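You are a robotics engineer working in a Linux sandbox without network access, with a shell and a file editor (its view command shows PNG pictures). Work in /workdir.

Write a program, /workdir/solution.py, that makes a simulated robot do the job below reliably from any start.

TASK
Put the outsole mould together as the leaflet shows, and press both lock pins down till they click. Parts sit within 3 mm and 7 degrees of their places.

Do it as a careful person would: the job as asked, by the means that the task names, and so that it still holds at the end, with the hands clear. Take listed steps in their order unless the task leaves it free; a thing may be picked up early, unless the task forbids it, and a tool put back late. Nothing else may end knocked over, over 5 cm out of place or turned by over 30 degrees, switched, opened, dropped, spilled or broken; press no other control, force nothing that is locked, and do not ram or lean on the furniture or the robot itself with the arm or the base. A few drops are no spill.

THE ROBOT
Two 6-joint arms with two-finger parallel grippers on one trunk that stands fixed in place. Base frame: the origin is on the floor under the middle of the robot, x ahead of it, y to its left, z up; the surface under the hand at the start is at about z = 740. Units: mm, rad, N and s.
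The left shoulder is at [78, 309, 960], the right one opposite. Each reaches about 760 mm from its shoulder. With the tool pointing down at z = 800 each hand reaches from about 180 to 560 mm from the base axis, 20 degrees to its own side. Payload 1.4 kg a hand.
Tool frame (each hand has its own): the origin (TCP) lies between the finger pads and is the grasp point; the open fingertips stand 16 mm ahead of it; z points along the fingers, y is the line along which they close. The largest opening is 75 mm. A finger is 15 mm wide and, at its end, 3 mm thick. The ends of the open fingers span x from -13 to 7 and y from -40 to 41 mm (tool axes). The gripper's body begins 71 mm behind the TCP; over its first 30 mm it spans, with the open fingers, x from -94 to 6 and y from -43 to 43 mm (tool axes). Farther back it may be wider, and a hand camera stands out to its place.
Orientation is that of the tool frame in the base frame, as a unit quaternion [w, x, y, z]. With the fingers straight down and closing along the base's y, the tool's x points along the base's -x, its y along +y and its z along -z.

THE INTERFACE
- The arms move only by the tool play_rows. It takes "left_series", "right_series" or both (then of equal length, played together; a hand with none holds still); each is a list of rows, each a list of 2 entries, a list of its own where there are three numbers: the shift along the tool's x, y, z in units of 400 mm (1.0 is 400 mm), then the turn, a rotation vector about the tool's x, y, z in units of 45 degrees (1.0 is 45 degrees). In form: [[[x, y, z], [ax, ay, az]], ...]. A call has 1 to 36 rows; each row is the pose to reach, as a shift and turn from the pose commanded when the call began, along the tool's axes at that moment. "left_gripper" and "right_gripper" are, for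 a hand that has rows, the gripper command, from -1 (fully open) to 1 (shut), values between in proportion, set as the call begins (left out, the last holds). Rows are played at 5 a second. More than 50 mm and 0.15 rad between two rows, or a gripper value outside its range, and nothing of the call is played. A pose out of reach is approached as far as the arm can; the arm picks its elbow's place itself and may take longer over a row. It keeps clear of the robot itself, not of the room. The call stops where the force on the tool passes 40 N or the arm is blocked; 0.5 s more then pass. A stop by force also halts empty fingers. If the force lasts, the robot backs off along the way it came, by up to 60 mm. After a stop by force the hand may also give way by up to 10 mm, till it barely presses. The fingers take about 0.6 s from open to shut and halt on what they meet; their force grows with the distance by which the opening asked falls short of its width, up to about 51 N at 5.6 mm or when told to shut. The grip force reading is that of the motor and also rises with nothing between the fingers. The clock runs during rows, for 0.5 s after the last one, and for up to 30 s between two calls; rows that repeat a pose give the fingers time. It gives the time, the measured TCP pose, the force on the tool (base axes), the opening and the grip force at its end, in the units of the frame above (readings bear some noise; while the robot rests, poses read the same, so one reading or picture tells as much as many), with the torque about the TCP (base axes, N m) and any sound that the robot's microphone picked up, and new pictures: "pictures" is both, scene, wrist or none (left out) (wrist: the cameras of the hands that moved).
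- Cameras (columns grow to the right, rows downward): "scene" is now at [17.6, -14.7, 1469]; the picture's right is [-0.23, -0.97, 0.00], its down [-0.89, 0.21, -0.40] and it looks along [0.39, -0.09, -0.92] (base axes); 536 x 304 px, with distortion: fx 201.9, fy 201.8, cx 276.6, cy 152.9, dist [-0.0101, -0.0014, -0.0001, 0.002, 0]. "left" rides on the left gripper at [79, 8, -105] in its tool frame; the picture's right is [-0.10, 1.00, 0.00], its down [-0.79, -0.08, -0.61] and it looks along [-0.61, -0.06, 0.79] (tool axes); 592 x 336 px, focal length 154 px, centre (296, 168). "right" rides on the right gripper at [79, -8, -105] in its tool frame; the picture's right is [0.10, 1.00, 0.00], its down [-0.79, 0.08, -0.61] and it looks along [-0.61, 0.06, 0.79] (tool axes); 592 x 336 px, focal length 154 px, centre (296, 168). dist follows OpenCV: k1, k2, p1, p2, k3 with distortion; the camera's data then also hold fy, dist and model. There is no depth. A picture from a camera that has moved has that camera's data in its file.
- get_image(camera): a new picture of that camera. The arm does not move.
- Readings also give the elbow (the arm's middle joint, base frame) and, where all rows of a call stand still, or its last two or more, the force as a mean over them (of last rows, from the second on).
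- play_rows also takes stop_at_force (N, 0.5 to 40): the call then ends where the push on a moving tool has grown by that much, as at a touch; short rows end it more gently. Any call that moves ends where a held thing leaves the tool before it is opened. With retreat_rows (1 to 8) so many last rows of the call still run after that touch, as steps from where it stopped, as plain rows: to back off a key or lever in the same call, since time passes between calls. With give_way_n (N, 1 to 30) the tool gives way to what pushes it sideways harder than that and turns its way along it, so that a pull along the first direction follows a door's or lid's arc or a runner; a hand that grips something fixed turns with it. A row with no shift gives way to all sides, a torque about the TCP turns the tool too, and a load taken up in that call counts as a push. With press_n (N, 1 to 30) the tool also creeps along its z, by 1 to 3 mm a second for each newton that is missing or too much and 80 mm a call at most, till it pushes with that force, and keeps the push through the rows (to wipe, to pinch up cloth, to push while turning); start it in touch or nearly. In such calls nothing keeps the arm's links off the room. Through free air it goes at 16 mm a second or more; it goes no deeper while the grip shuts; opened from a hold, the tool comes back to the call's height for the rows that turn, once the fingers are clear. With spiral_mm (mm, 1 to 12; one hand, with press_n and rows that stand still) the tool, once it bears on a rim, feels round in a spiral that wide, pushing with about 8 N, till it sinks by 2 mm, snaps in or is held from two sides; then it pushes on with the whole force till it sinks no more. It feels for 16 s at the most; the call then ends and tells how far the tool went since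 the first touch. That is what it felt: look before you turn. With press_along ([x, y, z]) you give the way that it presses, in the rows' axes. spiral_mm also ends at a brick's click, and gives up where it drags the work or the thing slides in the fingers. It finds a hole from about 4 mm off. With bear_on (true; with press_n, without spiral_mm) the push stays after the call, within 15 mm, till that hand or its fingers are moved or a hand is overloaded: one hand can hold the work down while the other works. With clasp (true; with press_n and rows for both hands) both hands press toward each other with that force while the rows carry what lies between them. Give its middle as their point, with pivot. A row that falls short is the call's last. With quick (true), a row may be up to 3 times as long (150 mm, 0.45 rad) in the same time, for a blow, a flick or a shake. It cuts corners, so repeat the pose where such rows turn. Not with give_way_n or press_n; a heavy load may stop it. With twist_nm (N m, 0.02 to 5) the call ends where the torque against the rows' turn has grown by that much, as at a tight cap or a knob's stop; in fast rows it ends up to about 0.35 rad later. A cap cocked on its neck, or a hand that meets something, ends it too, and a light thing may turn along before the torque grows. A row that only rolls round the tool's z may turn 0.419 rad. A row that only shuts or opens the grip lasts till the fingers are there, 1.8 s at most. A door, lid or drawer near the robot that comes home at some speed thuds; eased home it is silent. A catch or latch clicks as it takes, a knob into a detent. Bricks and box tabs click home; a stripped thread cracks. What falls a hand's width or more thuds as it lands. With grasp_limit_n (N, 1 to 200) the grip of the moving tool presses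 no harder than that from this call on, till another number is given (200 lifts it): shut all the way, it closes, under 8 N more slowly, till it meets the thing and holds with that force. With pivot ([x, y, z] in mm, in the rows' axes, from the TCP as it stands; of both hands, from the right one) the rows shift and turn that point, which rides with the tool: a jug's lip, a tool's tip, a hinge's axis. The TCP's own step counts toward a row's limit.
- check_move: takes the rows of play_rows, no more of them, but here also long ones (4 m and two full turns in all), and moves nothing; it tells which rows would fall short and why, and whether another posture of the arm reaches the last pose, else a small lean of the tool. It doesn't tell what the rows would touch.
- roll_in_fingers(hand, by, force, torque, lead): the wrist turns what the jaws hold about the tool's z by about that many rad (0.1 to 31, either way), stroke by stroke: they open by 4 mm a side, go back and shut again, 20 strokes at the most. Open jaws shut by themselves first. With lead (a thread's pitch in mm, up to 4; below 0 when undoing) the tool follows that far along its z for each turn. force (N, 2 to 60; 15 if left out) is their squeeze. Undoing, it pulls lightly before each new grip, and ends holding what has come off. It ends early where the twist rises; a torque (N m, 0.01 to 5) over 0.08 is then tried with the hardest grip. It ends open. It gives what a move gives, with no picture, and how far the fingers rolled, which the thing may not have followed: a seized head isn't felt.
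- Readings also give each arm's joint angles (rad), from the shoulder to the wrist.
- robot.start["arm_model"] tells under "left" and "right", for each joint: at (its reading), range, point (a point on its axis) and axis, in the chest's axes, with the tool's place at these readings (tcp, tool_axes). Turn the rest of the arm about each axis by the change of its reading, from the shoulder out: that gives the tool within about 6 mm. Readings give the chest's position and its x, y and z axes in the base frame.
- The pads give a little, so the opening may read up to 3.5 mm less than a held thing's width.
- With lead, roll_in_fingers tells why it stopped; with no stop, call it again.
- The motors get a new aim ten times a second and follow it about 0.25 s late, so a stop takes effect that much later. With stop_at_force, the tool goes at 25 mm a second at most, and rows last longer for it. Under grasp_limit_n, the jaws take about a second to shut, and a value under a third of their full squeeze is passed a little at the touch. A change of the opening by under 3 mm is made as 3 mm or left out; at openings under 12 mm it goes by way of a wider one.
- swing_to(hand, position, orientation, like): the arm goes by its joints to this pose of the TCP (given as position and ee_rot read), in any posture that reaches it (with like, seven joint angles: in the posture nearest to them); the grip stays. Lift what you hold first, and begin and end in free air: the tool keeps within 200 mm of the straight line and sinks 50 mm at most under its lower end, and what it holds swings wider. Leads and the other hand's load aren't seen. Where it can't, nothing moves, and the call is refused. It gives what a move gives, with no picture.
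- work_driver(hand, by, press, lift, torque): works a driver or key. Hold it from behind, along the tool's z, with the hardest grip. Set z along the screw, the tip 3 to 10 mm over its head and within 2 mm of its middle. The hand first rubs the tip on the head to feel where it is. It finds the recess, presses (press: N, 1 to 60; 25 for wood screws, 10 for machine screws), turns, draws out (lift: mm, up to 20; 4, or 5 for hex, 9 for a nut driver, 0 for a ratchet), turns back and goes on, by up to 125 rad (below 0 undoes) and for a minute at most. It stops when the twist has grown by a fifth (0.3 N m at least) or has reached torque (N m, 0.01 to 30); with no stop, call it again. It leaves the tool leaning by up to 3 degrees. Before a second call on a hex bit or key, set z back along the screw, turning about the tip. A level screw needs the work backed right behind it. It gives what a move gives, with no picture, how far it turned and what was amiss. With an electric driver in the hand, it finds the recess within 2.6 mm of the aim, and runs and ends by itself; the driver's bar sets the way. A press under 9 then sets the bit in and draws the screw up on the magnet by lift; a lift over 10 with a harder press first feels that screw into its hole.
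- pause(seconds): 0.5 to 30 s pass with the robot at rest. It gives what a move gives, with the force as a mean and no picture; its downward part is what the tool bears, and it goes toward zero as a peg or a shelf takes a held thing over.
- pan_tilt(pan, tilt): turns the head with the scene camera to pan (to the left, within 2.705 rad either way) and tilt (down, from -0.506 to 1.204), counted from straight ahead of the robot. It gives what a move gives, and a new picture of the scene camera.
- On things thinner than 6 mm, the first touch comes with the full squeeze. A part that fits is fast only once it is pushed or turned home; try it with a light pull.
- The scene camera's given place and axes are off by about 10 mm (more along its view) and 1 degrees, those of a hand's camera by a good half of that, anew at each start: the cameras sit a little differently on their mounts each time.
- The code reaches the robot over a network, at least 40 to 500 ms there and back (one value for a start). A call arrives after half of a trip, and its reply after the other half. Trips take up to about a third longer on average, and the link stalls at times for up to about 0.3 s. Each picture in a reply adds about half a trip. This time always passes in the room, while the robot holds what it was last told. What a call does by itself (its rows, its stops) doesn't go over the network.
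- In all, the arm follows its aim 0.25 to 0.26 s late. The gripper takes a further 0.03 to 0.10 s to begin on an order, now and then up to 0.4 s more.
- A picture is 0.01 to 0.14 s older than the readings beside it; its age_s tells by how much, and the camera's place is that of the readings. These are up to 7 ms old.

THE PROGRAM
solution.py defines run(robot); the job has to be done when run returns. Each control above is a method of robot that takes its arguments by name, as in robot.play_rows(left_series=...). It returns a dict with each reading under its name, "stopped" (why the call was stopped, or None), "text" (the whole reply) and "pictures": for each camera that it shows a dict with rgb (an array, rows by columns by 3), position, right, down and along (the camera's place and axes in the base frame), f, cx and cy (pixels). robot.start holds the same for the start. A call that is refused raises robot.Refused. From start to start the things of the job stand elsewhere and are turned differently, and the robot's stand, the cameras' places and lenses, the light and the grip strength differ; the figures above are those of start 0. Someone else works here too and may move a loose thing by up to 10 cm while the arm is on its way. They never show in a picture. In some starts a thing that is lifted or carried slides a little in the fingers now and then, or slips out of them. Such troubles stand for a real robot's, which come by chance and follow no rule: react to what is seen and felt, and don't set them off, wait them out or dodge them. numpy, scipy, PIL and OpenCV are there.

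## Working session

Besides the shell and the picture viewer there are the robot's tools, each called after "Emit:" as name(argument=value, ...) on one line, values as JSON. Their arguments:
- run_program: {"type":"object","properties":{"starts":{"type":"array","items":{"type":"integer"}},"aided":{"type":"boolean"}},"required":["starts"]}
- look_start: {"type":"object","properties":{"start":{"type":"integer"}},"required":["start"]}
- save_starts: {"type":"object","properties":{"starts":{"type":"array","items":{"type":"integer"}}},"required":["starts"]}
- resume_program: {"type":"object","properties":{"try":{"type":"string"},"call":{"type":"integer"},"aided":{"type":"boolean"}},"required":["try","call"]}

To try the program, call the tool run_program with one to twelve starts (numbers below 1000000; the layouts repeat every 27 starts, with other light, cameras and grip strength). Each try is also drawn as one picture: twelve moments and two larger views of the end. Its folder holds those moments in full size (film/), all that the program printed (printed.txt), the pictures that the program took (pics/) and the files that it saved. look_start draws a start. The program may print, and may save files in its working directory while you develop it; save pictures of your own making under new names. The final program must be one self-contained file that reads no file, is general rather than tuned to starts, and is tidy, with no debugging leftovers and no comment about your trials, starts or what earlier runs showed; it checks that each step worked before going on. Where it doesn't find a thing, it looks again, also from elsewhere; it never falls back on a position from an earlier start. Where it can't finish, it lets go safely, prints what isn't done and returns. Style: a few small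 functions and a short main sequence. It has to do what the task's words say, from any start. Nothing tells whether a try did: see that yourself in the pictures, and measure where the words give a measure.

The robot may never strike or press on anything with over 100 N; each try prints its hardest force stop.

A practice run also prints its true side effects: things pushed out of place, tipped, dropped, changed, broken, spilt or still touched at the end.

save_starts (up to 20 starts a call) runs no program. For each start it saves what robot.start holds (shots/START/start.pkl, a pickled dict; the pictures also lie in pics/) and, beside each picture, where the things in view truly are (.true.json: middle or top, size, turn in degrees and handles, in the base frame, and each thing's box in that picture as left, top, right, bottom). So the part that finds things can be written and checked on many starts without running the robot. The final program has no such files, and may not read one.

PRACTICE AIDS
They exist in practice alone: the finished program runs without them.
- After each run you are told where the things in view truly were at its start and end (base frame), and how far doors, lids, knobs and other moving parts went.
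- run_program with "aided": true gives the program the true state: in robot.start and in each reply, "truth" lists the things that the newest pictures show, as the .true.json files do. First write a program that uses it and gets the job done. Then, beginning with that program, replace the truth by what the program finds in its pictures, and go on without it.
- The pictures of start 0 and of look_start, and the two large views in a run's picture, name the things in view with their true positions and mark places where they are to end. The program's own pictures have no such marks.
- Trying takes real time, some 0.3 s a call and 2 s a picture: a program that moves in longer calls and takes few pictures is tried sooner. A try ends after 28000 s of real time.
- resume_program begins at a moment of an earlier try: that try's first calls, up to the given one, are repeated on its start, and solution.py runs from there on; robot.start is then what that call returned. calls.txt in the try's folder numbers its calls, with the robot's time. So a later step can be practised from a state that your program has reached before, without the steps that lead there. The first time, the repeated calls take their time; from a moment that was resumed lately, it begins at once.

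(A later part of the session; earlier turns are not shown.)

```bash
cd /workdir && cat src/30_vision.py src/40_filter.py
```

```text
# ---------------------------------------------------------------- pictures

FINGER_RIDGE = np.array([(6.9, 3.05, 14), (7, 7.4, -11), (7.3, 23.7, -50)])
FINGER_BACK = np.array([(-12.8, 0.92, 13), (-42.6, 0.92, -34)])
FINGER_END = np.array([(6.9, 0.9, 16.1), (6.9, 1.8, 16.1)])
FINGER_OUTLINE = np.array([*FINGER_END, *FINGER_RIDGE, (9, 24, -72), (-55, 0, -56), *FINGER_BACK[::-1]])
BODY_FRONT = np.array([(7, -52, -56), (7, 52, -56), (25, 62, -95), (25, -62, -95)])
BODY = np.array(list(itertools.product((-94, 25), (-52, 52), (-62, -160))))
GREYS = ('pale', 'paper', 'steel')
TABLE_FRONT, TABLE_BACK, TABLE_END = -240, 340, 488


def finger_points(points, width, side):
    return (np.asarray(points, float) + (0, width / 2, 0)) * (1, side, 1)


def ramp(values, low, high):
    return np.clip((values - low) / (high - low), 0, 1).astype(np.float32)


def sampled(image, pixels):
    pixels = np.float32(pixels)
    return cv2.remap(image, pixels[..., 0], pixels[..., 1], cv2.INTER_CUBIC, borderMode=cv2.BORDER_REPLICATE)


def hidden(points, eye, things):
    """Which of the points one of the things hides from the eye."""
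    covered, rays = np.zeros(len(points), bool), unit(points - eye)
    for thing in things:
        back = inverse(thing.where())
        near = norm(np.cross(rays, moved(thing.where(), thing.middle) - eye), axis=1) < norm(thing.extent)
        for prism in thing.prisms if near.any() else ():
            covered[near] |= prism.hides(moved(back, points[near]), moved(back, eye))
    return covered


class View:
    """A picture from a hand's camera, with its colours judged against the table's."""

    def __init__(self, arm, picture):
        self.arm, self.focal = arm, picture['f']
        self.centre = np.array([picture['cx'], picture['cy']]) - 0.5
        self.rgb = cv2.GaussianBlur(np.float32(picture['rgb']), (0, 0), 0.6)
        self.size = np.array(self.rgb.shape[1::-1])
        self.place()
        logs = np.log(self.rgb + 6)
        colour = np.dstack([logs[..., 0] - logs[..., 1], logs[..., 1] - logs[..., 2], logs[..., 1]])
        warm, yellow, light = np.moveaxis(colour - self.table_colour(colour), -1, 0)
        lit = ramp(light, -2.0, -1.4)
        self.tones = {
            'green': ramp(-warm, 0.15, 0.45),
            'pale': ramp(-yellow - warm, 0.08, 0.25) * ramp(warm, -0.4, -0.25) * lit,
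            'paper': ramp(-yellow - warm, 0.04, 0.12) * ramp(light, -0.5, -0.25),
            'steel': ramp(-yellow - warm, 0, 0.2) * ramp(warm, -0.4, -0.25),
            'yellow': ramp(yellow, 0.15, 0.5) * ramp(yellow - warm, 0, 0.25),
            'brown': ramp(warm + yellow, 0.08, 0.24) * ramp(warm, 0.03, 0.1) * ramp(yellow - warm, -0.6, -0.3) * lit,
            'copper': ramp(warm, 0.25, 0.45),
            'red': ramp(warm - yellow, 0.4, 0.9),
            'dark': 1 - ramp(light, -1.3, -0.6)}

    def place(self):
        """Takes over the filter's present idea of the camera's pose."""
        self.tool, self.mount = self.arm.tool(), self.arm.mount()
        self.camera = self.tool @ self.mount
        mask = np.zeros(self.size[::-1], np.uint8)
        for arm in (self.arm, self.arm.other):
            fingers = [finger_points(FINGER_OUTLINE, arm.width, side) for side in (-1, 1)]
            for part in fingers + [BODY_FRONT if arm is self.arm else BODY]:
                corners = moved(arm.tool(), part)
                if arm is self.arm:
                    cv2.fillPoly(mask, [np.int32(np.round(self.pixels(corners)))], 1)
                elif moved(inverse(self.camera), corners)[:, 2].min() > 20:
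                    cv2.fillPoly(mask, [cv2.convexHull(np.int32(np.round(self.pixels(corners))))], 1)
        self.open = cv2.dilate(mask, np.ones((5, 5), np.uint8)) == 0

    def table_colour(self, colour):
        """The commonest colour where the table should be; its hue is kept from picture to picture."""
        rows, columns = np.mgrid[4:self.size[1]:6, 4:self.size[0]:6]
        spots = self.on_level(np.dstack([columns, rows]), 0)
        seen = colour[rows, columns][self.open[rows, columns] & (np.abs(spots[..., 0] + 80) < 450)
                                     & (np.abs(spots[..., 1] + 40) < 190)]
        hue = self.arm.table_hue
        if hue is None:
            hue = np.median(seen[seen[:, 2] > np.percentile(seen[:, 2], 40), :2], 0)
        alike = seen[norm(seen[:, :2] - hue, axis=1) < 0.08]
        if len(alike) > 150:
            self.arm.table_hue = np.median(alike[:, :2], 0)
            self.arm.table_light = np.percentile(alike[:, 2], 65)
        return np.float32([*self.arm.table_hue, self.arm.table_light])

    def pixels(self, points):
        local = moved(inverse(self.camera), points)
        return local[..., :2] / np.maximum(local[..., 2:], 1) * self.focal + self.centre

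    def on_level(self, pixels, height):
        """Where the rays through the pixels meet the level plane at this height."""
        rays = np.concatenate([(pixels - self.centre) / self.focal, np.ones_like(pixels[..., :1])], -1)
        rays = rays @ self.camera[:3, :3].T
        return self.camera[:3, 3] + rays * (height - self.camera[2, 3]) / np.minimum(rays[..., 2:], -0.01)

    def inside(self, pixels):
        return ((pixels > 3) & (pixels < self.size - 4)).all(-1)

    def shows(self, points):
        """Which points lie in the picture and are not behind the gripper."""
        pixels = self.pixels(points)
        shown = self.inside(pixels)
        shown[shown] = self.open[tuple(np.int32(np.round(pixels[shown])).T[::-1])]
        return shown

    def edge_offsets(self, pixels, normals, tone, spread):
        """How far along each normal the likeliest edge lies, and how clear it is (0 to 1).

        tone is the colour expected on the inner side, or None for an edge of any colours.
        """
        reach = min(2.5 * spread.max() + 1, 16)
        steps = np.arange(-reach - 2, reach + 2.01, 0.5)
        lines = pixels[:, None] + normals[:, None] * steps[:, None]
        colours = sampled(self.rgb, lines)
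        rise = norm(colours[:, 2:] - colours[:, :-2], axis=2)
        level = (norm(colours[:, :-6], axis=2) + norm(colours[:, 6:], axis=2)) / 2 + 30
        before, here, after = rise[:, 1:-3], rise[:, 2:-2], rise[:, 3:-1]
        clear = ramp(here / level, 0.02, 0.16 if tone in ('', 'pale', 'paper', 'dark') else 0.07) * (here >= before) * (here > after)
        if tone not in ('', 'steel'):
            tones = sampled(self.tones[tone], lines)
            clear = clear * ramp(tones[:, :-6] - tones[:, 6:], -0.05 if tone in GREYS else 0.05, 0.3)
        steps = steps[3:-3]
        best = (clear * np.sqrt(here) * np.exp(-0.5 * (steps / spread[:, None]) ** 2)).argmax(1)
        before, here, after, clear = (a[np.arange(len(best)), best] for a in (before, here, after, clear))
        fine = 0.25 * (before - after) / np.minimum(before - 2 * here + after, -1e-6)
        return steps[best] + np.clip(fine, -0.5, 0.5), clear * (np.abs(steps[best]) < 2.5 * spread + 1)

    def plan_view(self, tone, middle, radius, height, step, known):
        """A tone on a level square seen from above: 1 where it is, -1 where not, 0 where unseen or known."""
        unknown = np.ones_like(self.tones[tone])
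        for thing in known:
            corners = moved(thing.where(), thing.corners)
            corners = corners[moved(inverse(self.camera), corners)[:, 2] > 15]
            if len(corners) and (tone in GREYS or thing.prisms[0].tone not in GREYS):
                hull = cv2.convexHull(np.int32(np.round(self.pixels(corners))))
                cv2.fillPoly(unknown, [hull], 0)
                cv2.polylines(unknown, [hull], True, 0, 4)
        offsets = np.arange(-round(radius / step), round(radius / step) + 1) * step
        points = np.stack(np.broadcast_arrays(middle[0] + offsets, middle[1] + offsets[:, None], height), -1)
        pixels = self.pixels(points)
        plan = (2 * sampled(self.tones[tone], pixels) - 1) * (sampled(unknown, pixels) > 0.5) * self.shows(points)
        if radius < 150:
            plan[plan < 0] *= ~hidden(points[plan < 0], self.camera[:3, 3], known)
        return plan

    def shadow(self, points, height):
        """Where the points appear in a plan view at this height."""
        eye = self.camera[:3, 3]
        return (eye + (points - eye) * (height - eye[2]) / np.minimum(points[:, 2:] - eye[2], -5))[:, :2]

    def stencil(self, prisms, where, spot, radius, step):
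        """Weights that add up to 1 over a plan view about the spot in which just these prisms stand out."""
        side = 2 * round(radius / step) + 1
        mask = np.zeros((side, side), np.uint8)

        def cells(loop, z):
            flat = self.shadow(moved(where, np.c_[loop, np.full(len(loop), z)]), spot[2])
            return np.int32(np.round(((flat - spot[:2]) / step + side // 2) * 16))

        for prism in prisms:
            loops = [cells(prism.outline, prism.top)]
            if prism.shows == 'silhouette':
                loops = [cv2.convexHull(np.vstack(loops + [cells(prism.outline, prism.bottom)]))]
            elif prism.bottom == 0:
                loops += [cells(hole, prism.top) for hole in prism.holes]
            cv2.fillPoly(mask, loops, 1, shift=4)
        brush = cv2.getStructuringElement(cv2.MORPH_ELLIPSE, (7, 7))
        outer, inner = cv2.dilate(mask, brush) - mask, mask - cv2.erode(mask, brush, iterations=2)
        return np.float32(inner / max(inner.sum(), 1) - outer / max(outer.sum(), 1)) / 2

    def search(self, name, guess, spot, radius, turns, known=(), more_views=()):
        """The best match for each turn of a guess about a spot, shifted within a radius; best first."""
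        prisms = [prism for prism in SHAPES[name] if prism.tone]
        corners = moved(guess, corner_points(prisms))
        spot = np.array([*spot[:2], moved(guess, UP * prisms[0].top)[2]])
        margin = norm(self.shadow(corners, spot[2]) - spot[:2], axis=1).max() * 1.1 + 12
        step = 2.0 if margin > 120 else 1.0
        margin = round(min(margin, 250) / step) * step
        tones = {prism.tone: [like for like in prisms if like.tone == prism.tone] for prism in prisms}
        plans = [np.mean([view.plan_view(tone, spot, radius + margin, spot[2], step, known)
                          for view in (self, *more_views)], 0) for tone in tones]
        found = []
        for turn in turns:
            where = pose(spot, rot_z(turn)) @ pose(-spot) @ guess
            scores = sum(share * cv2.matchTemplate(plan, self.stencil(alike, where, spot, margin, step), cv2.TM_CCORR)
                         for share, alike, plan in zip((1,) if len(tones) == 1 else (0.7, 0.3), tones.values(), plans))
            _, score, _, cell = cv2.minMaxLoc(scores)
            found.append((score, pose([*(np.array(cell) - len(scores) // 2) * step, 0]) @ where))
        return sorted(found, key=lambda match: -match[0])

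    def blobs(self, tone, known):
        """Area and middle of the patches of a tone on the table that the known things do not explain.

        A lock pin's red head may hang over the table's front edge.
        """
        front = TABLE_FRONT - 25 * (tone == 'red')
        plan = np.uint8(self.plan_view(tone, (0, 0), 500, 8, 2, known) > 0.1)
        _, _, stats, middles = cv2.connectedComponentsWithStats(plan)
        return [(4 * area, middle) for area, middle in zip(stats[1:, 4], 2 * middles[1:] - 500)
                if area > 10 and middle[0] < TABLE_END and front < middle[1] < TABLE_BACK
                and norm(middle - self.camera[:2, 3]) < 430]


# ---------------------------------------------------------------- what is where

ARM_ERRORS = {
    'stand': np.array([100, 100, 2.5, 0.4 * DEG, 0.4 * DEG, 1 * DEG]),
    'offset': np.array([1.5, 2, 2, 2.5, 2.5, 2.5]) * DEG,
    'sag': np.array([0, 0.08, 0.15, 0.4, 0.4, 0.4]) * DEG,
    'play': np.array([0.05, 0.03, 0.03, 0.05, 0.05, 0.05]) * DEG,
    'lash': np.array([0, 0, 0, 0.08, 0.08, 0.08]) * DEG,
    'wobble': np.array([0.1, 0.08, 0.08, 0.15, 0.15, 0.15]) * DEG,
    'mount': np.array([6, 6, 8, 0.5 * DEG, 0.5 * DEG, 0.5 * DEG])}
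USUAL_ERRORS = {
    'sag': np.array([0, 0.02, 0.04, 0.35, 0.45, 0.3]) * DEG,
    'play': np.array([-0.15, -0.02, 0, -0.03, -0.04, -0.03]) * DEG,
    'lash': np.array([0, 0, 0, 0.09, 0.08, 0.08]) * DEG}
# How far the outline of a thing may be shifted and swollen in one picture (pixels), and its size be off (mm²).
OUTLINE_ERRORS = np.array([0.16, 0.16, 1.4, 70])
TABLE_HEIGHT = 740
ALUMINIUM = 2.65e-5  # N per mm³


def matched(misfits, clear):
    """How well each edge of a thing was found; its outline as a whole may have swollen or shrunk a little."""
    swelling = np.clip(misfits @ clear / (clear.sum() + 4), -0.8, 0.8)
    return clear * (np.abs(misfits - swelling) < 1)


class ArmModel:
    """Where an arm's tool and camera truly are, given its joint readings."""

    def __init__(self, name, reading):
        self.name, self.side = name, 1 if name == 'left' else -1
        self.shoulder = pose((60, 300 * self.side, 960))
        self.stand = pose((0, -520, -TABLE_HEIGHT), rot_z(90 * DEG)) @ self.shoulder
        self.errors = {key: np.zeros(6) + USUAL_ERRORS.get(key, 0) for key in ARM_ERRORS}
        self.table_hue = self.table_light = self.angles = self.load = self.other = None
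        self.direction, self.travel = np.zeros(6), np.zeros(6)
        self.read(reading)

    def read(self, reading):
        j, mirror = reading[self.name + '_joint angles'], -self.side
        angles = np.array([mirror * j[0], j[1], j[3] - 90 * DEG, j[4], mirror * (90 * DEG - j[5]), mirror * j[6]])
        if self.angles is not None:
            self.direction = np.clip(self.direction + (angles - self.angles) / (0.2 * DEG), -1, 1)
            self.travel += np.abs(angles - self.angles)
        self.angles, self.width = angles, reading[self.name + '_width']

    def causes(self, angles):
        """What each kind of joint error is proportional to."""
        load = gravity_torques(angles)
        return {'offset': 1, 'sag': load, 'play': self.direction, 'lash': np.tanh(load / 0.08), 'wobble': 1}

    def bias(self, angles):
        return sum(self.errors[key] * cause for key, cause in self.causes(angles).items())

    def root(self):
        return nudged(self.stand, self.errors['stand'])

    def tool(self, angles=None):
        angles = self.angles if angles is None else angles
        return self.root() @ chain(angles + self.bias(angles))[0]

    def mount(self):
        along, right = np.array([-0.609, -0.06 * self.side, 0.791]), np.array([-0.098 * self.side, 0.995, 0])
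        axes = Rotation.from_matrix(np.c_[right, np.cross(along, right), along]).as_matrix()
        return nudged(pose((79.3, 7.8 * self.side, -105.4), axes), self.errors['mount'])


class Thing:
    """A part on the table or in the mould; while it is held, its pose is counted from the tool."""

    def __init__(self, name, where):
        self.name, self.prisms, self.pose, self.holder = name, SHAPES[name], where, None
        self.corners = corner_points(self.prisms)
        self.middle = (self.corners.max(0) + self.corners.min(0)) / 2
        self.extent = self.corners.max(0) - self.middle
        self.weight = ALUMINIUM * sum(prism.volume for prism in self.prisms)

    def where(self):
        return self.holder.tool() @ self.pose if self.holder else self.pose

    def top(self):
        return moved(self.where(), UP * self.prisms[0].top)


class World:
    """A Kalman filter over the arms' errors and the things' poses, fed with edges in pictures."""

    def __init__(self, arms):
        self.arms, self.things, self.slots, self.covariance = arms, [], {}, np.zeros((0, 0))
        for arm, other in zip(arms, arms[::-1]):
            arm.other = other
            for key, spread in ARM_ERRORS.items():
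                self.doubt((arm, key), spread)
        self.base = self.add('base', pose(), np.zeros(6))

    def doubt(self, key, spread, afresh=False):
        """Adds uncertainty to an entry of the filter, or starts the entry afresh."""
        if key not in self.slots:
            self.slots[key] = slice(len(self.covariance), len(self.covariance) + len(spread))
            self.covariance = np.pad(self.covariance, (0, len(spread)))
        slot = self.slots[key]
        if afresh:
            self.covariance[slot, :] = self.covariance[:, slot] = 0
        self.covariance[slot, slot] += np.diag(np.square(spread)) if np.ndim(spread) == 1 else spread @ spread.T

    def add(self, name, where, spread):
        self.things.append(Thing(name, where))
        self.doubt(self.things[-1], spread)
        return self.things[-1]

    def remove(self, thing):
        gone = self.slots.pop(thing)
        self.things.remove(thing)
        self.covariance = np.delete(np.delete(self.covariance, gone, 0), gone, 1)
        self.slots = {key: slice(6 * k, 6 * k + 6) for k, key in enumerate(self.slots)}

    def shift(self, change):
        for key, slot in self.slots.items():
            if isinstance(key, Thing):
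                key.pose = nudged(key.pose, change[slot]) if change[slot].any() else key.pose
            else:
                key[0].errors[key[1]] += change[slot]

    def age(self, arm):
        """Lets the arm's wobble drift by as much as its joints have moved."""
        kept = np.exp(-0.06 - arm.travel.sum() / 2 - arm.travel / (0.05, 0.4, 0.4, 0.4, 0.2, 0.2))
        slot = self.slots[arm, 'wobble']
        self.covariance[slot, :] *= kept[:, None]
        self.covariance[:, slot] *= kept
        arm.errors['wobble'] *= kept
        self.doubt((arm, 'wobble'), ARM_ERRORS['wobble'] * np.sqrt(1 - kept ** 2))
        arm.travel = np.zeros(6)

    def tool_rates(self, arm):
        """The tool's twist for each entry of the filter."""
        rates, root = np.zeros((6, len(self.covariance))), arm.root()
        joints = np.kron(np.eye(2), root[:3, :3]) @ jacobian(arm.angles + arm.bias(arm.angles))
        for key, cause in arm.causes(arm.angles).items():
            rates[:, self.slots[arm, key]] = joints * cause
        rates[:, self.slots[arm, 'stand']] = carried_twist(root, arm.tool())
        return rates

    def hand_over(self, thing, arm):
        """Counts a thing's pose from this arm's tool from now on, or from the mould if arm is None."""
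        tool, where, slot = (arm or thing.holder).tool(), thing.where(), self.slots[thing]
        rates = carried_twist(tool, where) @ self.tool_rates(arm or thing.holder)
        turn, change = np.kron(np.eye(2), tool[:3, :3]), np.eye(len(self.covariance))
        change[slot] = turn.T @ (change[slot] - rates) if arm else turn @ change[slot] + rates
        self.covariance = change @ self.covariance @ change.T
        (arm or thing.holder).load = thing if arm else None
        thing.holder, thing.pose = arm, inverse(tool) @ where if arm else where

    def visible_edges(self, view, thing):
        """Rows of point, direction and outer side for the thing's edges in view, and their tones.

        A plate's outline against another plate is left out, and at the pocket's rim its top edge stands in for it.
        """
        where, eye = thing.where(), view.camera[:3, 3]
        rows, tones = [], []
        for prism in thing.prisms:
            if prism.tone:
                edges = prism.edges(moved(inverse(where), eye))
                rows.append(edges[:, :9])
                tones += ['' if hole else prism.tone for hole in edges[:, 9]]
        rows, tones = np.vstack(rows).reshape(-1, 3, 3) @ where[:3, :3].T, np.array(tones, str)
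        rows[:, 0] += where[:3, 3]
        seen = np.ones(len(rows), bool)
        if thing.name in PLATE_X:
            sunk = self.base.prisms[0].distance(rows[:, 0]) < 2.5
            rows[sunk, 0] += thing.prisms[0].top * where[:3, 2]
            tones[sunk] = ''
            plates = [other for other in self.things if other is not thing and other.name in PLATE_X]
            seen = sunk | ~hidden(3 * rows[:, 0] - 2 * eye, eye, plates)
        seen &= view.shows(rows[:, 0])
        seen[seen] = ~hidden(rows[seen, 0], eye, self.things)
        return rows[seen], tones[seen]

    @staticmethod
    def finger_edges(view):
        rows = []
        for side in (-1, 1):
            for line, outward in ((FINGER_RIDGE, (0.3, side, 0.5)), (FINGER_BACK, (-1, -side, 0.5)),
                                  (FINGER_END, (1, 0, 1))):
                line = finger_points(line, view.arm.width, side)
                for a, b in zip(line, line[1:]):
                    count = int(norm(b - a) / 6) + 3
                    rows += [(a + (b - a) * (k + 0.5) / count, unit(b - a), outward) for k in range(count)]
        rows = np.array(rows) @ view.tool[:3, :3].T
        rows[:, 0] += view.tool[:3, 3]
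        return rows, np.full(len(rows), 'dark')

    def edge_rates(self, view, thing, rows):
        """Each edge's pixel, and how far it moves for each outline error and each entry of the filter."""
        points, along, outward = rows.transpose(1, 0, 2)
        arm, axes, rays = view.arm, view.camera[:3, :3], points - view.camera[:3, 3]
        planes = np.cross(along, rays)
        planes *= np.sign((planes * outward).sum(1))[:, None] / norm(planes @ axes[:, :2], axis=1)[:, None]
        pixels, normals = view.pixels(points), planes @ axes[:, :2]
        gain = planes * view.focal / (rays @ axes[:, 2:])

        def about(frame, axes=np.eye(4)):
            return np.hstack([gain, np.cross(points - frame[:3, 3], gain)]) @ np.kron(np.eye(2), axes[:3, :3])

        holder = thing.holder if thing else arm
        rates = np.zeros((len(points), len(self.covariance)))
        if holder is not arm:
            rates -= about(view.tool) @ self.tool_rates(arm)
            if holder:
                rates += about(holder.tool()) @ self.tool_rates(holder)
        if thing:
            rates[:, self.slots[thing]] += about(thing.where(), holder.tool() if holder else np.eye(4))
        rates[:, self.slots[arm, 'mount']] -= about(view.camera, view.tool)
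        farther = (moved(thing.where(), thing.middle) - view.camera[:3, 3]) / thing.extent.max() ** 2 if thing else 0 * UP
        return pixels, np.c_[normals, np.ones(len(points)), gain @ farther], rates

    def measure(self, view, thing, covariance, narrowing):
        """Looks for a thing's edges near their expected places; None stands for the fingers."""
        rows, tones = self.visible_edges(view, thing) if thing else self.finger_edges(view)
        pixels, normals, rates = self.edge_rates(view, thing, rows)
        spread = np.clip(np.sqrt(np.abs((rates @ covariance * rates).sum(1))) * narrowing, 0.9, 6)
        offsets, clear = np.zeros((2, len(rows)))
        for tone in set(tones):
            k = tones == tone
            offsets[k], clear[k] = view.edge_offsets(pixels[k], normals[k, :2], tone, spread[k])
        return rates, normals, offsets, clear, spread

    def observe(self, view, things, hint=None, least=-1):
        """Fits the things to the picture; gives the share of each one's edges that was found (-1: unseen).

        hint is an entry of the filter and a change to it from which the fit begins. The fit is taken
        back if the share of all edges is under least, and the second result tells whether it was kept.
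        """
        prior, total = self.covariance, np.zeros(len(self.covariance))
        if hint:
            total[self.slots[hint[0]]] = hint[1]
            self.shift(total)
            view.place()
        for narrowing in (1.3, 0.7, 0.35, 0.15, 0):
            measured = [self.measure(view, thing, prior, narrowing) for thing in things]
            step = np.zeros(len(prior))
            for round_ in range(3):
                weight, pull = np.zeros_like(prior), np.zeros(len(prior))
                for rates, normals, offsets, clear, spread in measured:
                    misfit = (offsets - rates @ step) / (spread * (1.5, 0.8, 0.6)[round_])
                    shares = clear / (1 + misfit ** 2) / spread * min(2, 120 / (len(clear) + 1))
                    both = np.c_[rates, normals, offsets]
                    sums = both.T @ (both * shares[:, None])
                    own = slice(len(prior), -1)
                    sums -= sums[:, own] @ np.linalg.solve(sums[own, own] + np.diag(OUTLINE_ERRORS ** -2.0), sums[own])
                    weight += sums[:len(prior), :len(prior)]
                    pull += sums[:len(prior), -1]
                posterior = np.linalg.solve(np.eye(len(prior)) + prior @ weight, prior)
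                step = posterior @ (pull + weight @ total) - total
            self.shift(step)
            total += step
            view.place()
        found = [matched(offsets - rates @ step, clear) for rates, _, offsets, clear, _ in measured]
        kept = sum(map(sum, found)) > least * sum(map(len, found))
        if kept:
            self.covariance = (posterior + posterior.T) / 2
        else:
            self.shift(-total)
            view.place()
        return [edges.mean() if len(edges) > 8 else -1 for edges in found], kept

    def find_fingers(self, view):
        """Learns how the camera sits on its mount from where the fingers stand in the picture."""
        rows, _ = self.finger_edges(view)
        normals = self.edge_rates(view, None, rows)[1][:, :2]
        shifts = np.mgrid[-18:19:2, -18:19:2, -22:23:2].reshape(3, -1).T
        pixels = view.pixels(rows[:, 0] - (shifts @ view.tool[:3, :3].T)[:, None])
        light = np.log(view.rgb[..., 1] + 10)
        contrast = np.clip(sampled(light, pixels + 2.5 * normals) - sampled(light, pixels - 2.5 * normals), -0.5, 0.5)
        hint = (view.arm, 'mount'), np.r_[shifts[contrast.sum(1).argmax()], 0, 0, 0]
        return self.observe(view, [None], hint)[0][0]

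    def find_base(self, view):
        """Ties the arm to the mould by the base in the picture; tells whether it was found."""
        found = view.search('base', pose(), (0, 0), 160, np.arange(-12, 13, 3) * DEG)[0][1]
        root = view.arm.root()
        hint = (view.arm, 'stand'), twist_between(root, inverse(found) @ root)
        return self.observe(view, [self.base], hint, least=0.55)[0][0] >= 0.55
```

```bash
cd /workdir && cat src/60_cell.py src/70_plan.py
```

```text
# ---------------------------------------------------------------- looking and finding

LOOSE = {'green': ['heel', 'arch', 'ball', 'toe'], 'pale': ['frame', 'lid'], 'brown': ['stocked rack', 'filler'],
         'yellow': ['stamp', 'bush'], 'red': ['lock pin'], 'copper': ['vent'], 'steel': ['guide pin']}
SURVEY = [(-300, -80), (-400, -170), (-380, 100), (-200, 110), (-100, -170),
          (220, -140), (380, -50), (280, 110), (70, 68), (-70, 68)]
ON_TABLE = np.array([3, 3, 0.2, 0.003, 0.003, 0.08])
IN_RACK = np.array([2, 2, 0.5, 0.01, 0.01, 0])
ABOUT = np.array([1, 1, 1, 1.5 * DEG, 1.5 * DEG, 1 * DEG])
ON_A_PART = np.array([3, 3, 2.5, 0.12, 0.12, 0.08])


def looking(point, distance, yaw, pitch):
    """The tool's pose and the camera's place for a look at a point just beyond the fingers."""
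    axes = hand_axes(yaw, pitch)
    eye = point - axes @ (-0.29, 0, 0.956) * distance
    return pose(eye - axes @ (79, 0, -105), axes), eye


class Cell(World):
    """The robot at the table: it travels, looks and finds the parts."""

    def __init__(self, robot):
        super().__init__([Arm(robot, 'right'), Arm(robot, 'left')])
        self.arm, self.watchers, self.eyes, self.leads = self.arms[0], [], [], []
        self.missing = [*LOOSE['green'], *LOOSE['pale'], *LOOSE['brown'], 'stamp', 'lock pin', 'lock pin']
        self.fallen, self.suspects = set(), set()
        self.add('next workplace', pose((-645, 0, 0)), np.zeros(6))

    def named(self, name):
        return [thing for thing in self.things if thing.name == name]

    def standing(self, but=None):
        return [thing for thing in self.things if not thing.holder and thing is not but]

    def obstacles(self, arm):
        load = arm.other.load
        return self.standing() + ([Thing(load.name, load.where())] if load else [])

    def path_clearance(self, arm, path, width):
        tools = [arm.root() @ chain(angles + arm.bias(arm.angles))[0] for angles in path]
        needed = min(15, arm.gap(arm.angles) - 5)
        least = min(hand_clearance(tools, {width, arm.width}, self.obstacles(arm)),
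                    *(tool[2, 3] - 50 for tool in tools), *(arm.gap(angles) - needed for angles in path))
        if arm.load:
            points = np.array([moved(tool @ arm.load.pose, arm.load.corners[::3]) for tool in tools])
            least = min(least, clearance(points, np.array(3), self.standing()))
        return least

    def travel(self, arm, tool, width=None):
        """Takes a hand to a pose, after the other hand has made room."""
        try:
            self.park(arm.other)
        except Trouble:
            self.park(arm)
            self.park(arm.other)
        self.arm, self.watchers = arm, []
        self.route(arm, tool, width)

    def route(self, arm, tool, width=None):
        """Goes up, across and down to a pose, no higher than is needed to keep clear of everything."""
        start, routes = arm.tool(), []
        for height, pull in itertools.product((0, 20, 45, 75, 110, 150), (0, 0.3, 0.7)):
            level = max(start[2, 3], tool[2, 3]) + height
            above = [raised(end, level - end[2, 3]) for end in (start, tool)]
            first, last = (arm.nearest(end) for end in above)
            middle = (first + last) / 2
            middle[1:4] += pull * (arm.rest - middle)[1:4]
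            across = [first, *arm.sweep(first, middle, 12), *arm.sweep(middle, last, 12)]
            room = self.path_clearance(arm, across, width or arm.width)
            path = [*arm.line(start, above[0], 20), first, *arm.sweep(first, middle), *arm.sweep(middle, last),
                    last, last, *arm.line(above[1], tool, 12)]
            if room >= 0 and not arm.meets_other(path):
                routes.append((room - level / 50, path))
                if room > 22:
                    break
        if not routes:
            raise Trouble(f'the {arm.name} hand has no free way')
        arm.follow(max(routes, key=lambda route: route[0])[1], width)

    def park(self, arm):
        if not arm.is_parked():
            self.route(arm, arm.tool(arm.rest))

    def picture(self, arm):
        reply = arm.play([arm.aim], pictures='wrist')
        self.age(arm)
        return View(arm, reply['pictures'][arm.name])

    def look(self, arm, view=None):
        """Takes a picture and fits to it all that is known and near."""
        view = view or self.picture(arm)
        things = [thing for thing in self.things if thing.prisms[0].tone
                  and norm(thing.where()[:3, 3] - view.camera[:3, 3]) < 300 + 2 * thing.extent[0]]
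        view.shares = dict.fromkeys(self.things, -1)
        if things:
            shares, kept = self.observe(view, things, least=0.62)
            if not kept:
                self.doubt((arm, 'wobble'), 3 * ARM_ERRORS['wobble'])
                shares, _ = self.observe(view, things)
            view.shares.update(zip(things, shares))
        for thing, share in view.shares.items():
            if share > 0.5:
                self.suspects.discard(thing)
            elif 0 <= share < 0.15:
                self.suspects.add(thing)
        return view

    def reconsider(self, view, thing, guesses, least):
        """Fits a thing anew from the best of these guesses of pose and spread, if more than least of its edges show."""
        before = thing.pose, self.covariance

        def fit(guess, least=2):
            thing.pose, self.covariance = guess[0], before[1].copy()
            self.doubt(thing, guess[1], afresh=not thing.holder)
            return self.observe(view, [thing], least=least)

        (share,), kept = fit(max(guesses, key=fit), least)
        if kept:
            view.shares[thing] = share
        else:
            thing.pose, self.covariance = before

    def look_at(self, point, distance, arms=None):
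        """Looks at a point from the best place near this distance, and not from where it did lately."""
        point, options = np.array(point, float), []
        for arm in arms or self.arms:
            for turn, pitch, farther in itertools.product((0, -25, 25, -55, 55), range(-30, 51, 10), (0, 40, 100, 180)):
                tool, eye = looking(point, distance + farther, arm.bearing(point) + turn * DEG, pitch * DEG)
                again = sum(max(0.8 - norm(unit(eye - point) - unit(before - point)), 0)
                            for before, aim in self.eyes[-12:] if norm(point - aim) < 30)
                cost = farther / 50 + ((pitch + 10) / 35) ** 2 + (arm is not self.arm) + 6 * again
                options.append((cost + arm.strain(tool), arm, tool, eye))
        round_it = point + np.array([(0, 0, 0), (22, 0, -6), (-22, 0, -6), (0, 22, -6), (0, -22, -6)])
        others = [thing for thing in self.standing() if clearance(point[None] * (1, 1, 0) + 15 * UP, np.zeros(1), [thing]) > 0]
        options = [(cost + hidden(round_it, eye, others) @ (6, 1, 1, 1, 1), arm, tool, eye)
                   for cost, arm, tool, eye in sorted(options, key=lambda option: option[0])[:120] if cost < np.inf]
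        for _, arm, tool, eye in sorted(options, key=lambda option: option[0]):
            if hand_clearance([tool], {OPEN}, self.standing()) > 12:
                self.eyes.append((eye, point))
                self.travel(arm, tool, OPEN)
                return self.look(arm)
        raise Trouble('no hand can look there')

    def watch(self, arm):
        """Sends the other hand to look at this one's load from the side, until one of them travels."""
        watcher, point, options = arm.other, arm.load.where()[:3, 3], []
        if self.watchers:
            return
        for distance, turn, pitch in itertools.product(range(230, 351, 30), range(-40, 41, 10), range(20, 61, 10)):
            tool = looking(point, distance, watcher.bearing(point) + turn * DEG, pitch * DEG)[0]
            cost = watcher.strain(tool) + 12 * (tool[:3, 1] @ arm.tool()[:3, 1]) ** 2 - 6 * tool[2, 2] + distance / 15
            if cost < np.inf:
                room = min(hand_clearance([tool], {0}, self.obstacles(watcher)), watcher.gap(watcher.solve(tool)) - 10)
                options.append((cost + max(32 - room, 0), tool))
        for _, tool in sorted(options, key=lambda option: option[0])[:3]:
            with contextlib.suppress(Trouble):
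                self.route(watcher, tool, 0)
                self.watchers = [watcher]
                return
        self.park(watcher)

    def find_mould(self, arm):
        """Finds the fixed base and learns the arm's errors from a few views of it."""
        for aside in (0, 60, -60):
            self.travel(arm, pose((-40 * arm.side + aside, -100, 240), hand_axes((90 - 15 * arm.side) * DEG, 15 * DEG)))
            view = self.picture(arm)
            if self.find_fingers(view) > 0.5 and self.find_base(view):
                break
        else:
            raise Trouble(f'the {arm.name} camera does not find the base')
        views = []
        for x, y, z, yaw, pitch in ((20, -100, 190, 15, 40), (100, -70, 150, -15, 20), (110, -130, 130, 55, 25),
                                    (40, -110, 120, 0, 30)):
            tool = pose((-arm.side * x, y, z), hand_axes((90 - arm.side * yaw) * DEG, pitch * DEG))
            if arm.strain(tool) < np.inf:
                self.travel(arm, tool)
                views.append(self.picture(arm))
                self.observe(views[-1], [self.base, None])
        return views

    def find_leaflet(self, views):
        turns = np.arange(-24, 25) * DEG
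        score, foot = views[0].search('leaflet foot', pose((0, 160, 0)), (0, 160), 160, turns, [self.base], views[1:])[0]
        if score < 0.1:
            raise Trouble('the leaflet is not to be seen')
        self.add('leaflet', foot @ pose(axes=rot_x(75 * DEG)), np.zeros(6))

    def get_ready(self):
        """Finds the mould with each hand, what stands in the way, and the parts."""
        right, left = self.arms
        views = self.find_mould(right)
        self.add('robot', right.root() @ inverse(right.shoulder), np.zeros(6))
        self.find_leaflet(views + self.find_mould(left))
        self.survey(self.missing)

    def recognise(self, view, names, spot, radius):
        """The name and pose of the part that fits best near the spot, if any does."""
        fits = [(1.05, None, None)]
        for name in set(names):
            for rest in rests(name) if name in self.fallen or name in RACK_SEATS else rests(name)[:1]:
                turns = [0] if name in ROUND and abs(rest[2, 2]) > 0.5 else np.arange(0, 360, 5) * DEG
                matches = view.search(name, pose(spot) @ rest, spot, radius, turns, self.standing())
                for _ in range(4):
                    if matches and matches[0][0] > 0.15:
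                        score, where = matches[0]
                        thing = self.add(name, where, ON_A_PART if spot[2] else ON_TABLE)
                        fits.append((min(0.25 + score / 2, 0.65) + self.observe(view, [thing], least=2)[0][0], name, where))
                        self.remove(thing)
                        matches = [match for match in matches if norm(twist_between(where, match[1])[3:]) > 0.6]
        return max(fits, key=lambda fit: fit[0])[1:]

    def forget(self, thing):
        """Counts a part as missing, to be looked for first where it was."""
        self.note(moved(thing.where(), thing.middle)[:2], [thing.name], 300 if thing.extent[0] > 100 else 160)
        self.missing.append(thing.name)
        self.remove(thing)

    def note(self, spot, names, distance):
        self.leads.append({'spot': spot, 'names': names, 'distance': distance, 'looks': 0})

    def rack_places(self, name):
        depth = 20 if name == 'guide pin' else 7
        return [self.named('rack')[0].pose @ pose((x, 0, RACK_TOP - depth)) for x in RACK_SEATS.get(name, ())]

    def stock_rack(self, view, where):
        """Expects the small parts in the rack's seats; the rack counts as found only if the bush is seen there."""
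        things = [self.add('rack', where, ON_TABLE)]
        self.observe(view, things)
        things += [self.add(name, place, IN_RACK) for name in RACK_SEATS for place in self.rack_places(name)]
        if self.observe(view, self.named('bush'))[0][0] < 0.45:
            self.missing.append('stocked rack')
            for thing in things:
                self.remove(thing)

    def ground(self, view, spot):
        """The point on top of a thing, or on the table, on which a part lies that appears at this spot."""
        for height in range(LID_TOP, 0, -1):
            point = np.c_[view.shadow(np.array([(*spot, 8)]), height + 8), height]
            if clearance(point - 0.5 * UP, np.zeros(1), self.standing()) < 0:
                return point[0]
        return np.r_[spot, 0]

    def follow_blobs(self, view, aim):
        """Recognises the missing things that are near enough in this view, and notes the rest for a closer look."""
        for tone, kinds in LOOSE.items():
            blobs = view.blobs(tone, self.standing()) if set(kinds) & set(self.missing) else []
            for area, spot in sorted(blobs, key=lambda blob: -blob[0]):
                names = [name for name in kinds if (name in self.missing or tone == 'green')
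                         and 0.25 < area / cv2.contourArea(np.float32(SHAPES[name][0].outline)) < 12]
                if clearance(np.array([(*spot, 9)]), np.array(8), self.standing()) < 0:
                    names = [name for name in names if name in self.fallen]
                if not set(names) & set(self.missing):
                    continue
                large = area > 2500 and tone != 'green'
                ground = self.ground(view, spot) if set(names) & self.fallen else np.r_[spot, 0]
                spot = ground[:2]
                near = norm(ground - view.camera[:3, 3]) < (380 if large else 230) or norm(spot - aim) < 25
                name, where = self.recognise(view, names, ground, 60 if large else 16) if near else (None, None)
                if name in self.missing:
                    self.missing.remove(name)
                    if name == 'stocked rack':
                        self.stock_rack(view, where)
                    else:
                        self.observe(view, [self.add(name, where, ON_A_PART if ground[2] else ON_TABLE)])
                if (not name or name in self.missing) and all(norm(spot - lead['spot']) > 25 for lead in self.leads):
                    self.note(spot, names, 300 if large else 160)

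    def survey(self, wanted):
        """Looks over the table until none of the wanted parts is missing; tells whether that came about."""
        spots = list(SURVEY)
        for _ in range(50):
            if not set(wanted) & set(self.missing):
                break
            leads = [lead for lead in self.leads if lead['looks'] < (2 if spots else 3) and set(lead['names']) & set(self.missing) & set(wanted)
                     and (lead['distance'] > 200 or self.named('rack'))
                     and all(norm(lead['spot'] - moved(thing.pose, thing.middle)[:2]) > 20 for thing in self.standing())]
            if leads:
                lead = min(leads, key=lambda lead: 1000 * lead['looks'] + norm(lead['spot'] - self.arm.tool()[:2, 3]))
                lead['looks'] += 1
                spot, distance = lead['spot'], lead['distance']
            elif spots:
                spot, distance = np.array(spots.pop(0)), 280
            else:
                break
            try:
                self.follow_blobs(self.look_at((*spot, 12), distance), spot)
            except Trouble:
                continue
        self.leads = []
        return not set(wanted) & set(self.missing)

    def peek(self, name):
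        """Looks for a round part that stands so close behind the base that only its shaded far rim shows."""
        prism, wall = SHAPES[name][0], self.base.extent[1]
        radius, spots, self.eyes = prism.outline[0, 0], [], []
        for x in (100, 50, 0, -50, -100):
            view = self.look_at((x, wall + 10, prism.top - 6), 170)
            rim = np.argwhere(view.plan_view('brown', (0, 0), 150, prism.top, 1, self.standing()) > 0)[:, ::-1] - 150
            rim = rim[(rim[:, 1] > wall) & (rim[:, 1] < wall + 3 * radius)]
            if len(rim) > 8:
                rim = rim[rim[:, 1] > rim[:, 1].max() - 2.5]
                spots.append((rim[:, 0].mean(), max(rim[:, 1].max() + 1.5 - radius, wall + radius), 0))
        if spots:
            self.missing.remove(name)
            self.add(name, pose(np.median(spots, 0)), ON_TABLE / 2)


# ---------------------------------------------------------------- choosing a grip

FINGER_CORNERS = np.array([(7, 0, 16), (-8, 0, 16), (-12.8, 0, 13), (-42.6, 0, -34)])
HANDLES = {'heel': (0, 1), 'lid': (1,), 'lock pin': (0, 1)}
PAD = np.array([0, 0, 12])
ROD_PADS = ((1, 0, 13), (-4, 0, 12), (-4, 0, 13.5), (-1, 0, 9.5), (-7, 0, 13.5), (4, 0, 13.5))
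Grips = collections.namedtuple('Grips', 'tools widths costs')
Hold = collections.namedtuple('Hold', 'cost arm grip width opening start goal seat')


def closing_lines(prism, askew):
    """Middle, heading, width and cost of the lines along which the fingers meet two opposite faces."""
    loops = [prism.outline] + [hole for hole in prism.holes if np.ptp(hole) > 30]
    starts, ends = np.vstack(loops), np.vstack([np.roll(loop, -1, 0) for loop in loops])
    moments = cv2.moments(np.float32(prism.outline))
    centre = np.array([moments['m10'], moments['m01']]) / moments['m00']
    for yaw, offset in itertools.product(np.arange(0, 180, 5) * DEG, (0, -4, 4, -10, 10, -18, 18, -26, 26)):
        ahead, across = rot_z(yaw)[:2, :2].T
        before, after = (starts - centre) @ ahead - offset, (ends - centre) @ ahead - offset
        k = (before > 0) != (after > 0)
        points = starts[k] + (ends - starts)[k] * (before[k] / (before - after)[k])[:, None]
        slants = np.arctan((ends - starts)[k] @ across / (after - before)[k]) / DEG
        order = np.argsort(points @ across)
        for first, second in {(0, 1), (len(order) - 2, len(order) - 1), (0, len(order) - 1)} if k.any() else ():
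            pair = order[[first, second]]
            middle, width = points[pair].mean(0), norm(np.diff(points[pair], axis=0))
            if np.abs(slants[pair]).max() < 16 and abs(slants[pair].mean()) < askew and width < 64:
                yield middle, yaw, width, np.square(slants[pair] / 10).sum() + norm(middle - centre) / 15


@functools.lru_cache(maxsize=None)
def grips(name):
    """All the ways to hold a part, as poses of the tool in its frame."""
    found = []
    for prism in [SHAPES[name][k] for k in HANDLES.get(name, (0,))]:
        lines = closing_lines(prism, 16 if name in PLATE_X else 3)
        lines = [((0, 0), 0, 2 * prism.outline[0, 0], 0)] if name in ROUND else lines
        overlaps = [overlap for overlap in (6.5, 8.3, 10.5, 14, 18) if overlap < prism.top - prism.bottom - 1.5][-3:]
        for (middle, yaw, width, cost), pitch in itertools.product(lines, np.arange(-45, 56, 5) * DEG):
            for turn, overlap in itertools.product((0,) if name in ROUND else (0, math.pi), overlaps):
                axes = hand_axes(yaw + turn, pitch)
                corners = FINGER_CORNERS @ axes.T
                place = np.r_[middle - (axes @ (-1, 0, 16 - overlap / 2))[:2], prism.top - overlap - corners[:, 2].min()]
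                found.append((pose(place, axes), width, cost + 15 / overlap))
        if name in ROUND:
            heights = [*np.arange(max((prism.bottom + prism.top) / 2, prism.top - 12), prism.bottom + 5, -12)]
            heights += [prism.top - 3] * (name == 'vent')
            for pitch, pad in itertools.product(np.arange(40, 141, 5) * DEG, ROD_PADS):
                for axes, height in itertools.product((hand_axes(0, pitch), hand_axes(0, -pitch)), heights):
                    cost = 2 + pad[2] / 5 + (SHAPES[name][0].top - height) / 30
                    found.append((pose(UP * height - axes @ pad, axes), lines[0][2], cost))
        if name == 'stamp':
            for pitch, touching in itertools.product(np.arange(15, 41, 2.5) * DEG, (4, 5, 6.5, 8)):
                axes, pad = hand_axes(0, pitch), (7 - touching * math.sin(pitch), 0, 7)
                found.append((pose(UP * prism.top - axes @ pad, axes), lines[0][2], 100 / touching))
    return Grips(*(np.array(column) for column in zip(*found)))


class Site:
    """What it costs each arm to hold a thing at one place, for each grip and each stance that it allows.

    A round part allows any turn about its axis. A lying rod may also be taken askew, as the pads swivel
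    it into line. Collisions are looked for only when a stance is about to be chosen.
    """

    def __init__(self, cell, thing, where, seat=None):
        self.arms, self.grips, self.seat = cell.arms, grips(thing.name), seat
        self.obstacles, self.checked = cell.standing(but=thing) + [Thing(thing.name, where)], set()
        self.slack = 2.2 if thing.name in ('stamp', 'vent') else 0
        lying = abs(where[2, 2]) < 0.3
        spins = np.arange(0, 360, 15) * DEG if thing.name in ROUND else [0]
        swivels = np.array([0, -20, 20, -40, 40] if lying and where is thing.pose else [0]) * DEG
        self.stances = [(where @ pose(axes=rot_z(spin)), swivel) for swivel in swivels for spin in spins]
        tools = np.stack([swivelled(spun @ self.grips.tools, swivel) for spun, swivel in self.stances], 1)
        swivel, width = np.abs(np.repeat(swivels, len(spins))), self.grips.widths[:, None]
        pitch, tilt = np.arctan2(-tools[..., 2, 0], -tools[..., 2, 2]) / DEG, np.abs(tools[..., 2, 1])
        usable = (tilt < (0.55 if lying else 0.15)) & (np.abs(pitch - 5) < 62) & ((swivel == 0) | (width < 12))
        if seat and seat.name == 'lock pin':
            usable &= pitch > 0
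        awkward = (pitch / 30) ** 2 + (tilt / 0.2) ** 2 + 3 * (swivel > 0) + (swivel / 0.35) ** 2
        self.costs = np.full((len(self.arms), *usable.shape), np.inf, np.float32)
        for costs, arm in zip(self.costs, self.arms):
            above = raised(tools[usable], 10 + (seat.entry if seat else 15))
            costs[usable] = np.maximum(arm.strain(tools[usable]), arm.strain(above)) + awkward[usable]
        self.least = self.costs.min(2)

    def stance(self, arm, grip):
        """The tool's pose in the best stance, and the opening that this takes."""
        spun, swivel = self.stances[self.costs[arm, grip].argmin()]
        spare = 18 * abs(math.tan(swivel)) + (6 if self.seat and self.seat.on != 'lid' else 12)
        return swivelled(spun @ self.grips.tools[grip], swivel), self.grips.widths[grip] / math.cos(swivel) + spare

    def is_free(self, arm, grip):
        """Tells whether the best stance keeps its cost; the fingers may brush something only for the smallest parts."""
        best = self.costs[arm, grip].argmin()
        if (grip, best) in self.checked:
            return True
        self.checked.add((grip, best))
        tool, opening = self.stance(arm, grip)
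        room = hand_clearance([raised(tool, height) for height in (0, 10, 20, 35)], {opening}, self.obstacles)
        if room > -self.slack:
            room = min(room, hand_clearance([tool], {self.grips.widths[grip] - 1}, self.obstacles[:-1]))
        if room < 0:
            self.costs[:, grip, best] += 12 if room > -self.slack else np.inf
            self.least[:, grip] = self.costs[:, grip].min(1)
        return room >= 0

    def cheapest(self, onward):
        """The free arm and grip that cost least here and onward, and that cost."""
        while True:
            costs = self.least + onward
            arm, grip = np.unravel_index(costs.argmin(), costs.shape)
            if costs[arm, grip] == np.inf or self.is_free(arm, grip):
                return arm, grip, costs[arm, grip]


def swivelled(tools, angle):
    """The tool poses turned about the upright line through their pads."""
    pads, turned = tools[..., :3, 3] + tools[..., :3, :3] @ PAD, pose(axes=rot_z(angle)) @ tools
    turned[..., :3, 3] += pads - pads @ rot_z(angle).T
    return turned


def first_hold(start, stopovers, goal):
    """The first hold on the cheapest way from start to goal by two stopovers at most, or None."""
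    sites = [goal, *stopovers]
    while True:
        holding = np.array([site.least for site in sites])
        left, onward = np.float32([0] + [np.inf] * len(stopovers)), []
        for _ in range(3 if stopovers else 1):
            onward.append(holding + np.float32(start.grips.costs) + left[:, None, None])
            left = np.minimum(left, (holding + onward[-1].min(0)).min((1, 2)) + 1)
        here, holds = start, []
        for costs in reversed(onward):
            arm, grip, cost = here.cheapest(costs.min(0))
            there = sites[costs[:, arm, grip].argmin()]
            if cost == np.inf and here is start:
                return None
            if cost == np.inf or not there.is_free(arm, grip):
                break
            (first, opening), (last, _) = here.stance(arm, grip), there.stance(arm, grip)
            tool = start.grips.tools[grip]
            holds.append(Hold(cost, start.arms[arm], tool, start.grips.widths[grip], opening,
                              first @ inverse(tool), last @ inverse(tool), there.seat))
            here = there
            if here is goal:
                return holds[0]


def side_room(points, things):
    """How far the points keep from the things when seen from above, up to 25 mm."""
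    flat = points * (1, 1, 0) + 8 * UP
    return min(25, *(prism.distance(moved(inverse(thing.pose), flat)).min() for thing in things for prism in thing.prisms))


def free_spots(cell, thing, rest):
    """Poses in which the thing could be put down on the table, resting thus and with room round it."""
    for x, y, turn in itertools.product(range(-280, 281, 70), (-205, -160, -110, -40), np.arange(0, 360, 30) * DEG):
        where = pose((x, y, 0), rot_z(turn)) @ rest
        corners = moved(where, thing.corners)
        if turn and thing.name in ROUND and rest[2, 2] > 0.5 or corners[:, 1].min() < TABLE_FRONT + 5:
            continue
        if side_room(corners, cell.standing(thing)) > 19:
            yield where


def shifts(cell, thing):
    """The shifts that take a part past its neighbours; first those after which it is easiest to pick up."""
    def room(shift):
        return side_room(moved(thing.pose, thing.corners) + shift, cell.standing(thing))

    def cost(shift):
        where = pose(shift) @ thing.pose
        reach = min(norm((moved(where, thing.middle) - arm.root()[:3, 3])[:2]) for arm in cell.arms)
        return min(Site(cell, thing, where).cheapest(0)[2], 30) + max(reach - 560, 0) / 3 - room(shift)

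    ways = [rot_z(turn) @ (60, 0, 0) for turn in np.arange(0, 360, 20) * DEG]
    return sorted((shift for shift in ways if thing.pose[1, 3] + shift[1] > TABLE_FRONT + 30
                   and min(room(shift * share) for share in (0.3, 0.6, 1)) > 0), key=cost)


def best_stroke(cell, thing):
    """The arm, the shift, and the first and last pose of the tool for dragging a part.

    A rod would roll from under the fingertips, so they reach over it, at its thinnest part if they can.
    """
    rod = thing.name in ROUND and thing.pose[2, 2] < 0.5
    for shift in shifts(cell, thing):
        options = []
        for rank, prism in enumerate(thing.prisms[::-1] if rod else thing.prisms):
            corners = moved(thing.pose, corner_points([prism]))
            tip = corners[corners[:, 2] > corners[:, 2].max() - 0.5].mean(0) - 10 * rod * unit(shift)
            for arm, turn, pitch, rise, roll in itertools.product(cell.arms, range(-20, 21, 10), range(0, 66, 5), (0, 12), (-90, 90)):
                axes = [hand_axes(arm.bearing(tip) + turn * DEG, lean * DEG) @ rot_z(roll * DEG)
                        for lean in (pitch, pitch - rise / 2, pitch - rise)]
                tools = np.array([pose(tip + shift * k / 2 - axes[k] @ (0, 0, 16), axes[k]) for k in range(3)])
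                strain = arm.strain(np.array([raised(tools[0], 25), *tools])).max()
                options.append((strain + pitch / 10 + rise / 10 + 5 * rank, arm, tools))
        for cost, arm, tools in sorted(options, key=lambda option: option[0]):
            if (cost < np.inf and hand_clearance(raised(tools, -3), {0}, cell.standing(thing)) > 0
                    and hand_clearance([raised(tools[0], 4)], {0}, [thing]) > 0):
                return arm, shift, tools[0], tools[2]
    raise Trouble(f'no hand can reach the {thing.name}')
```

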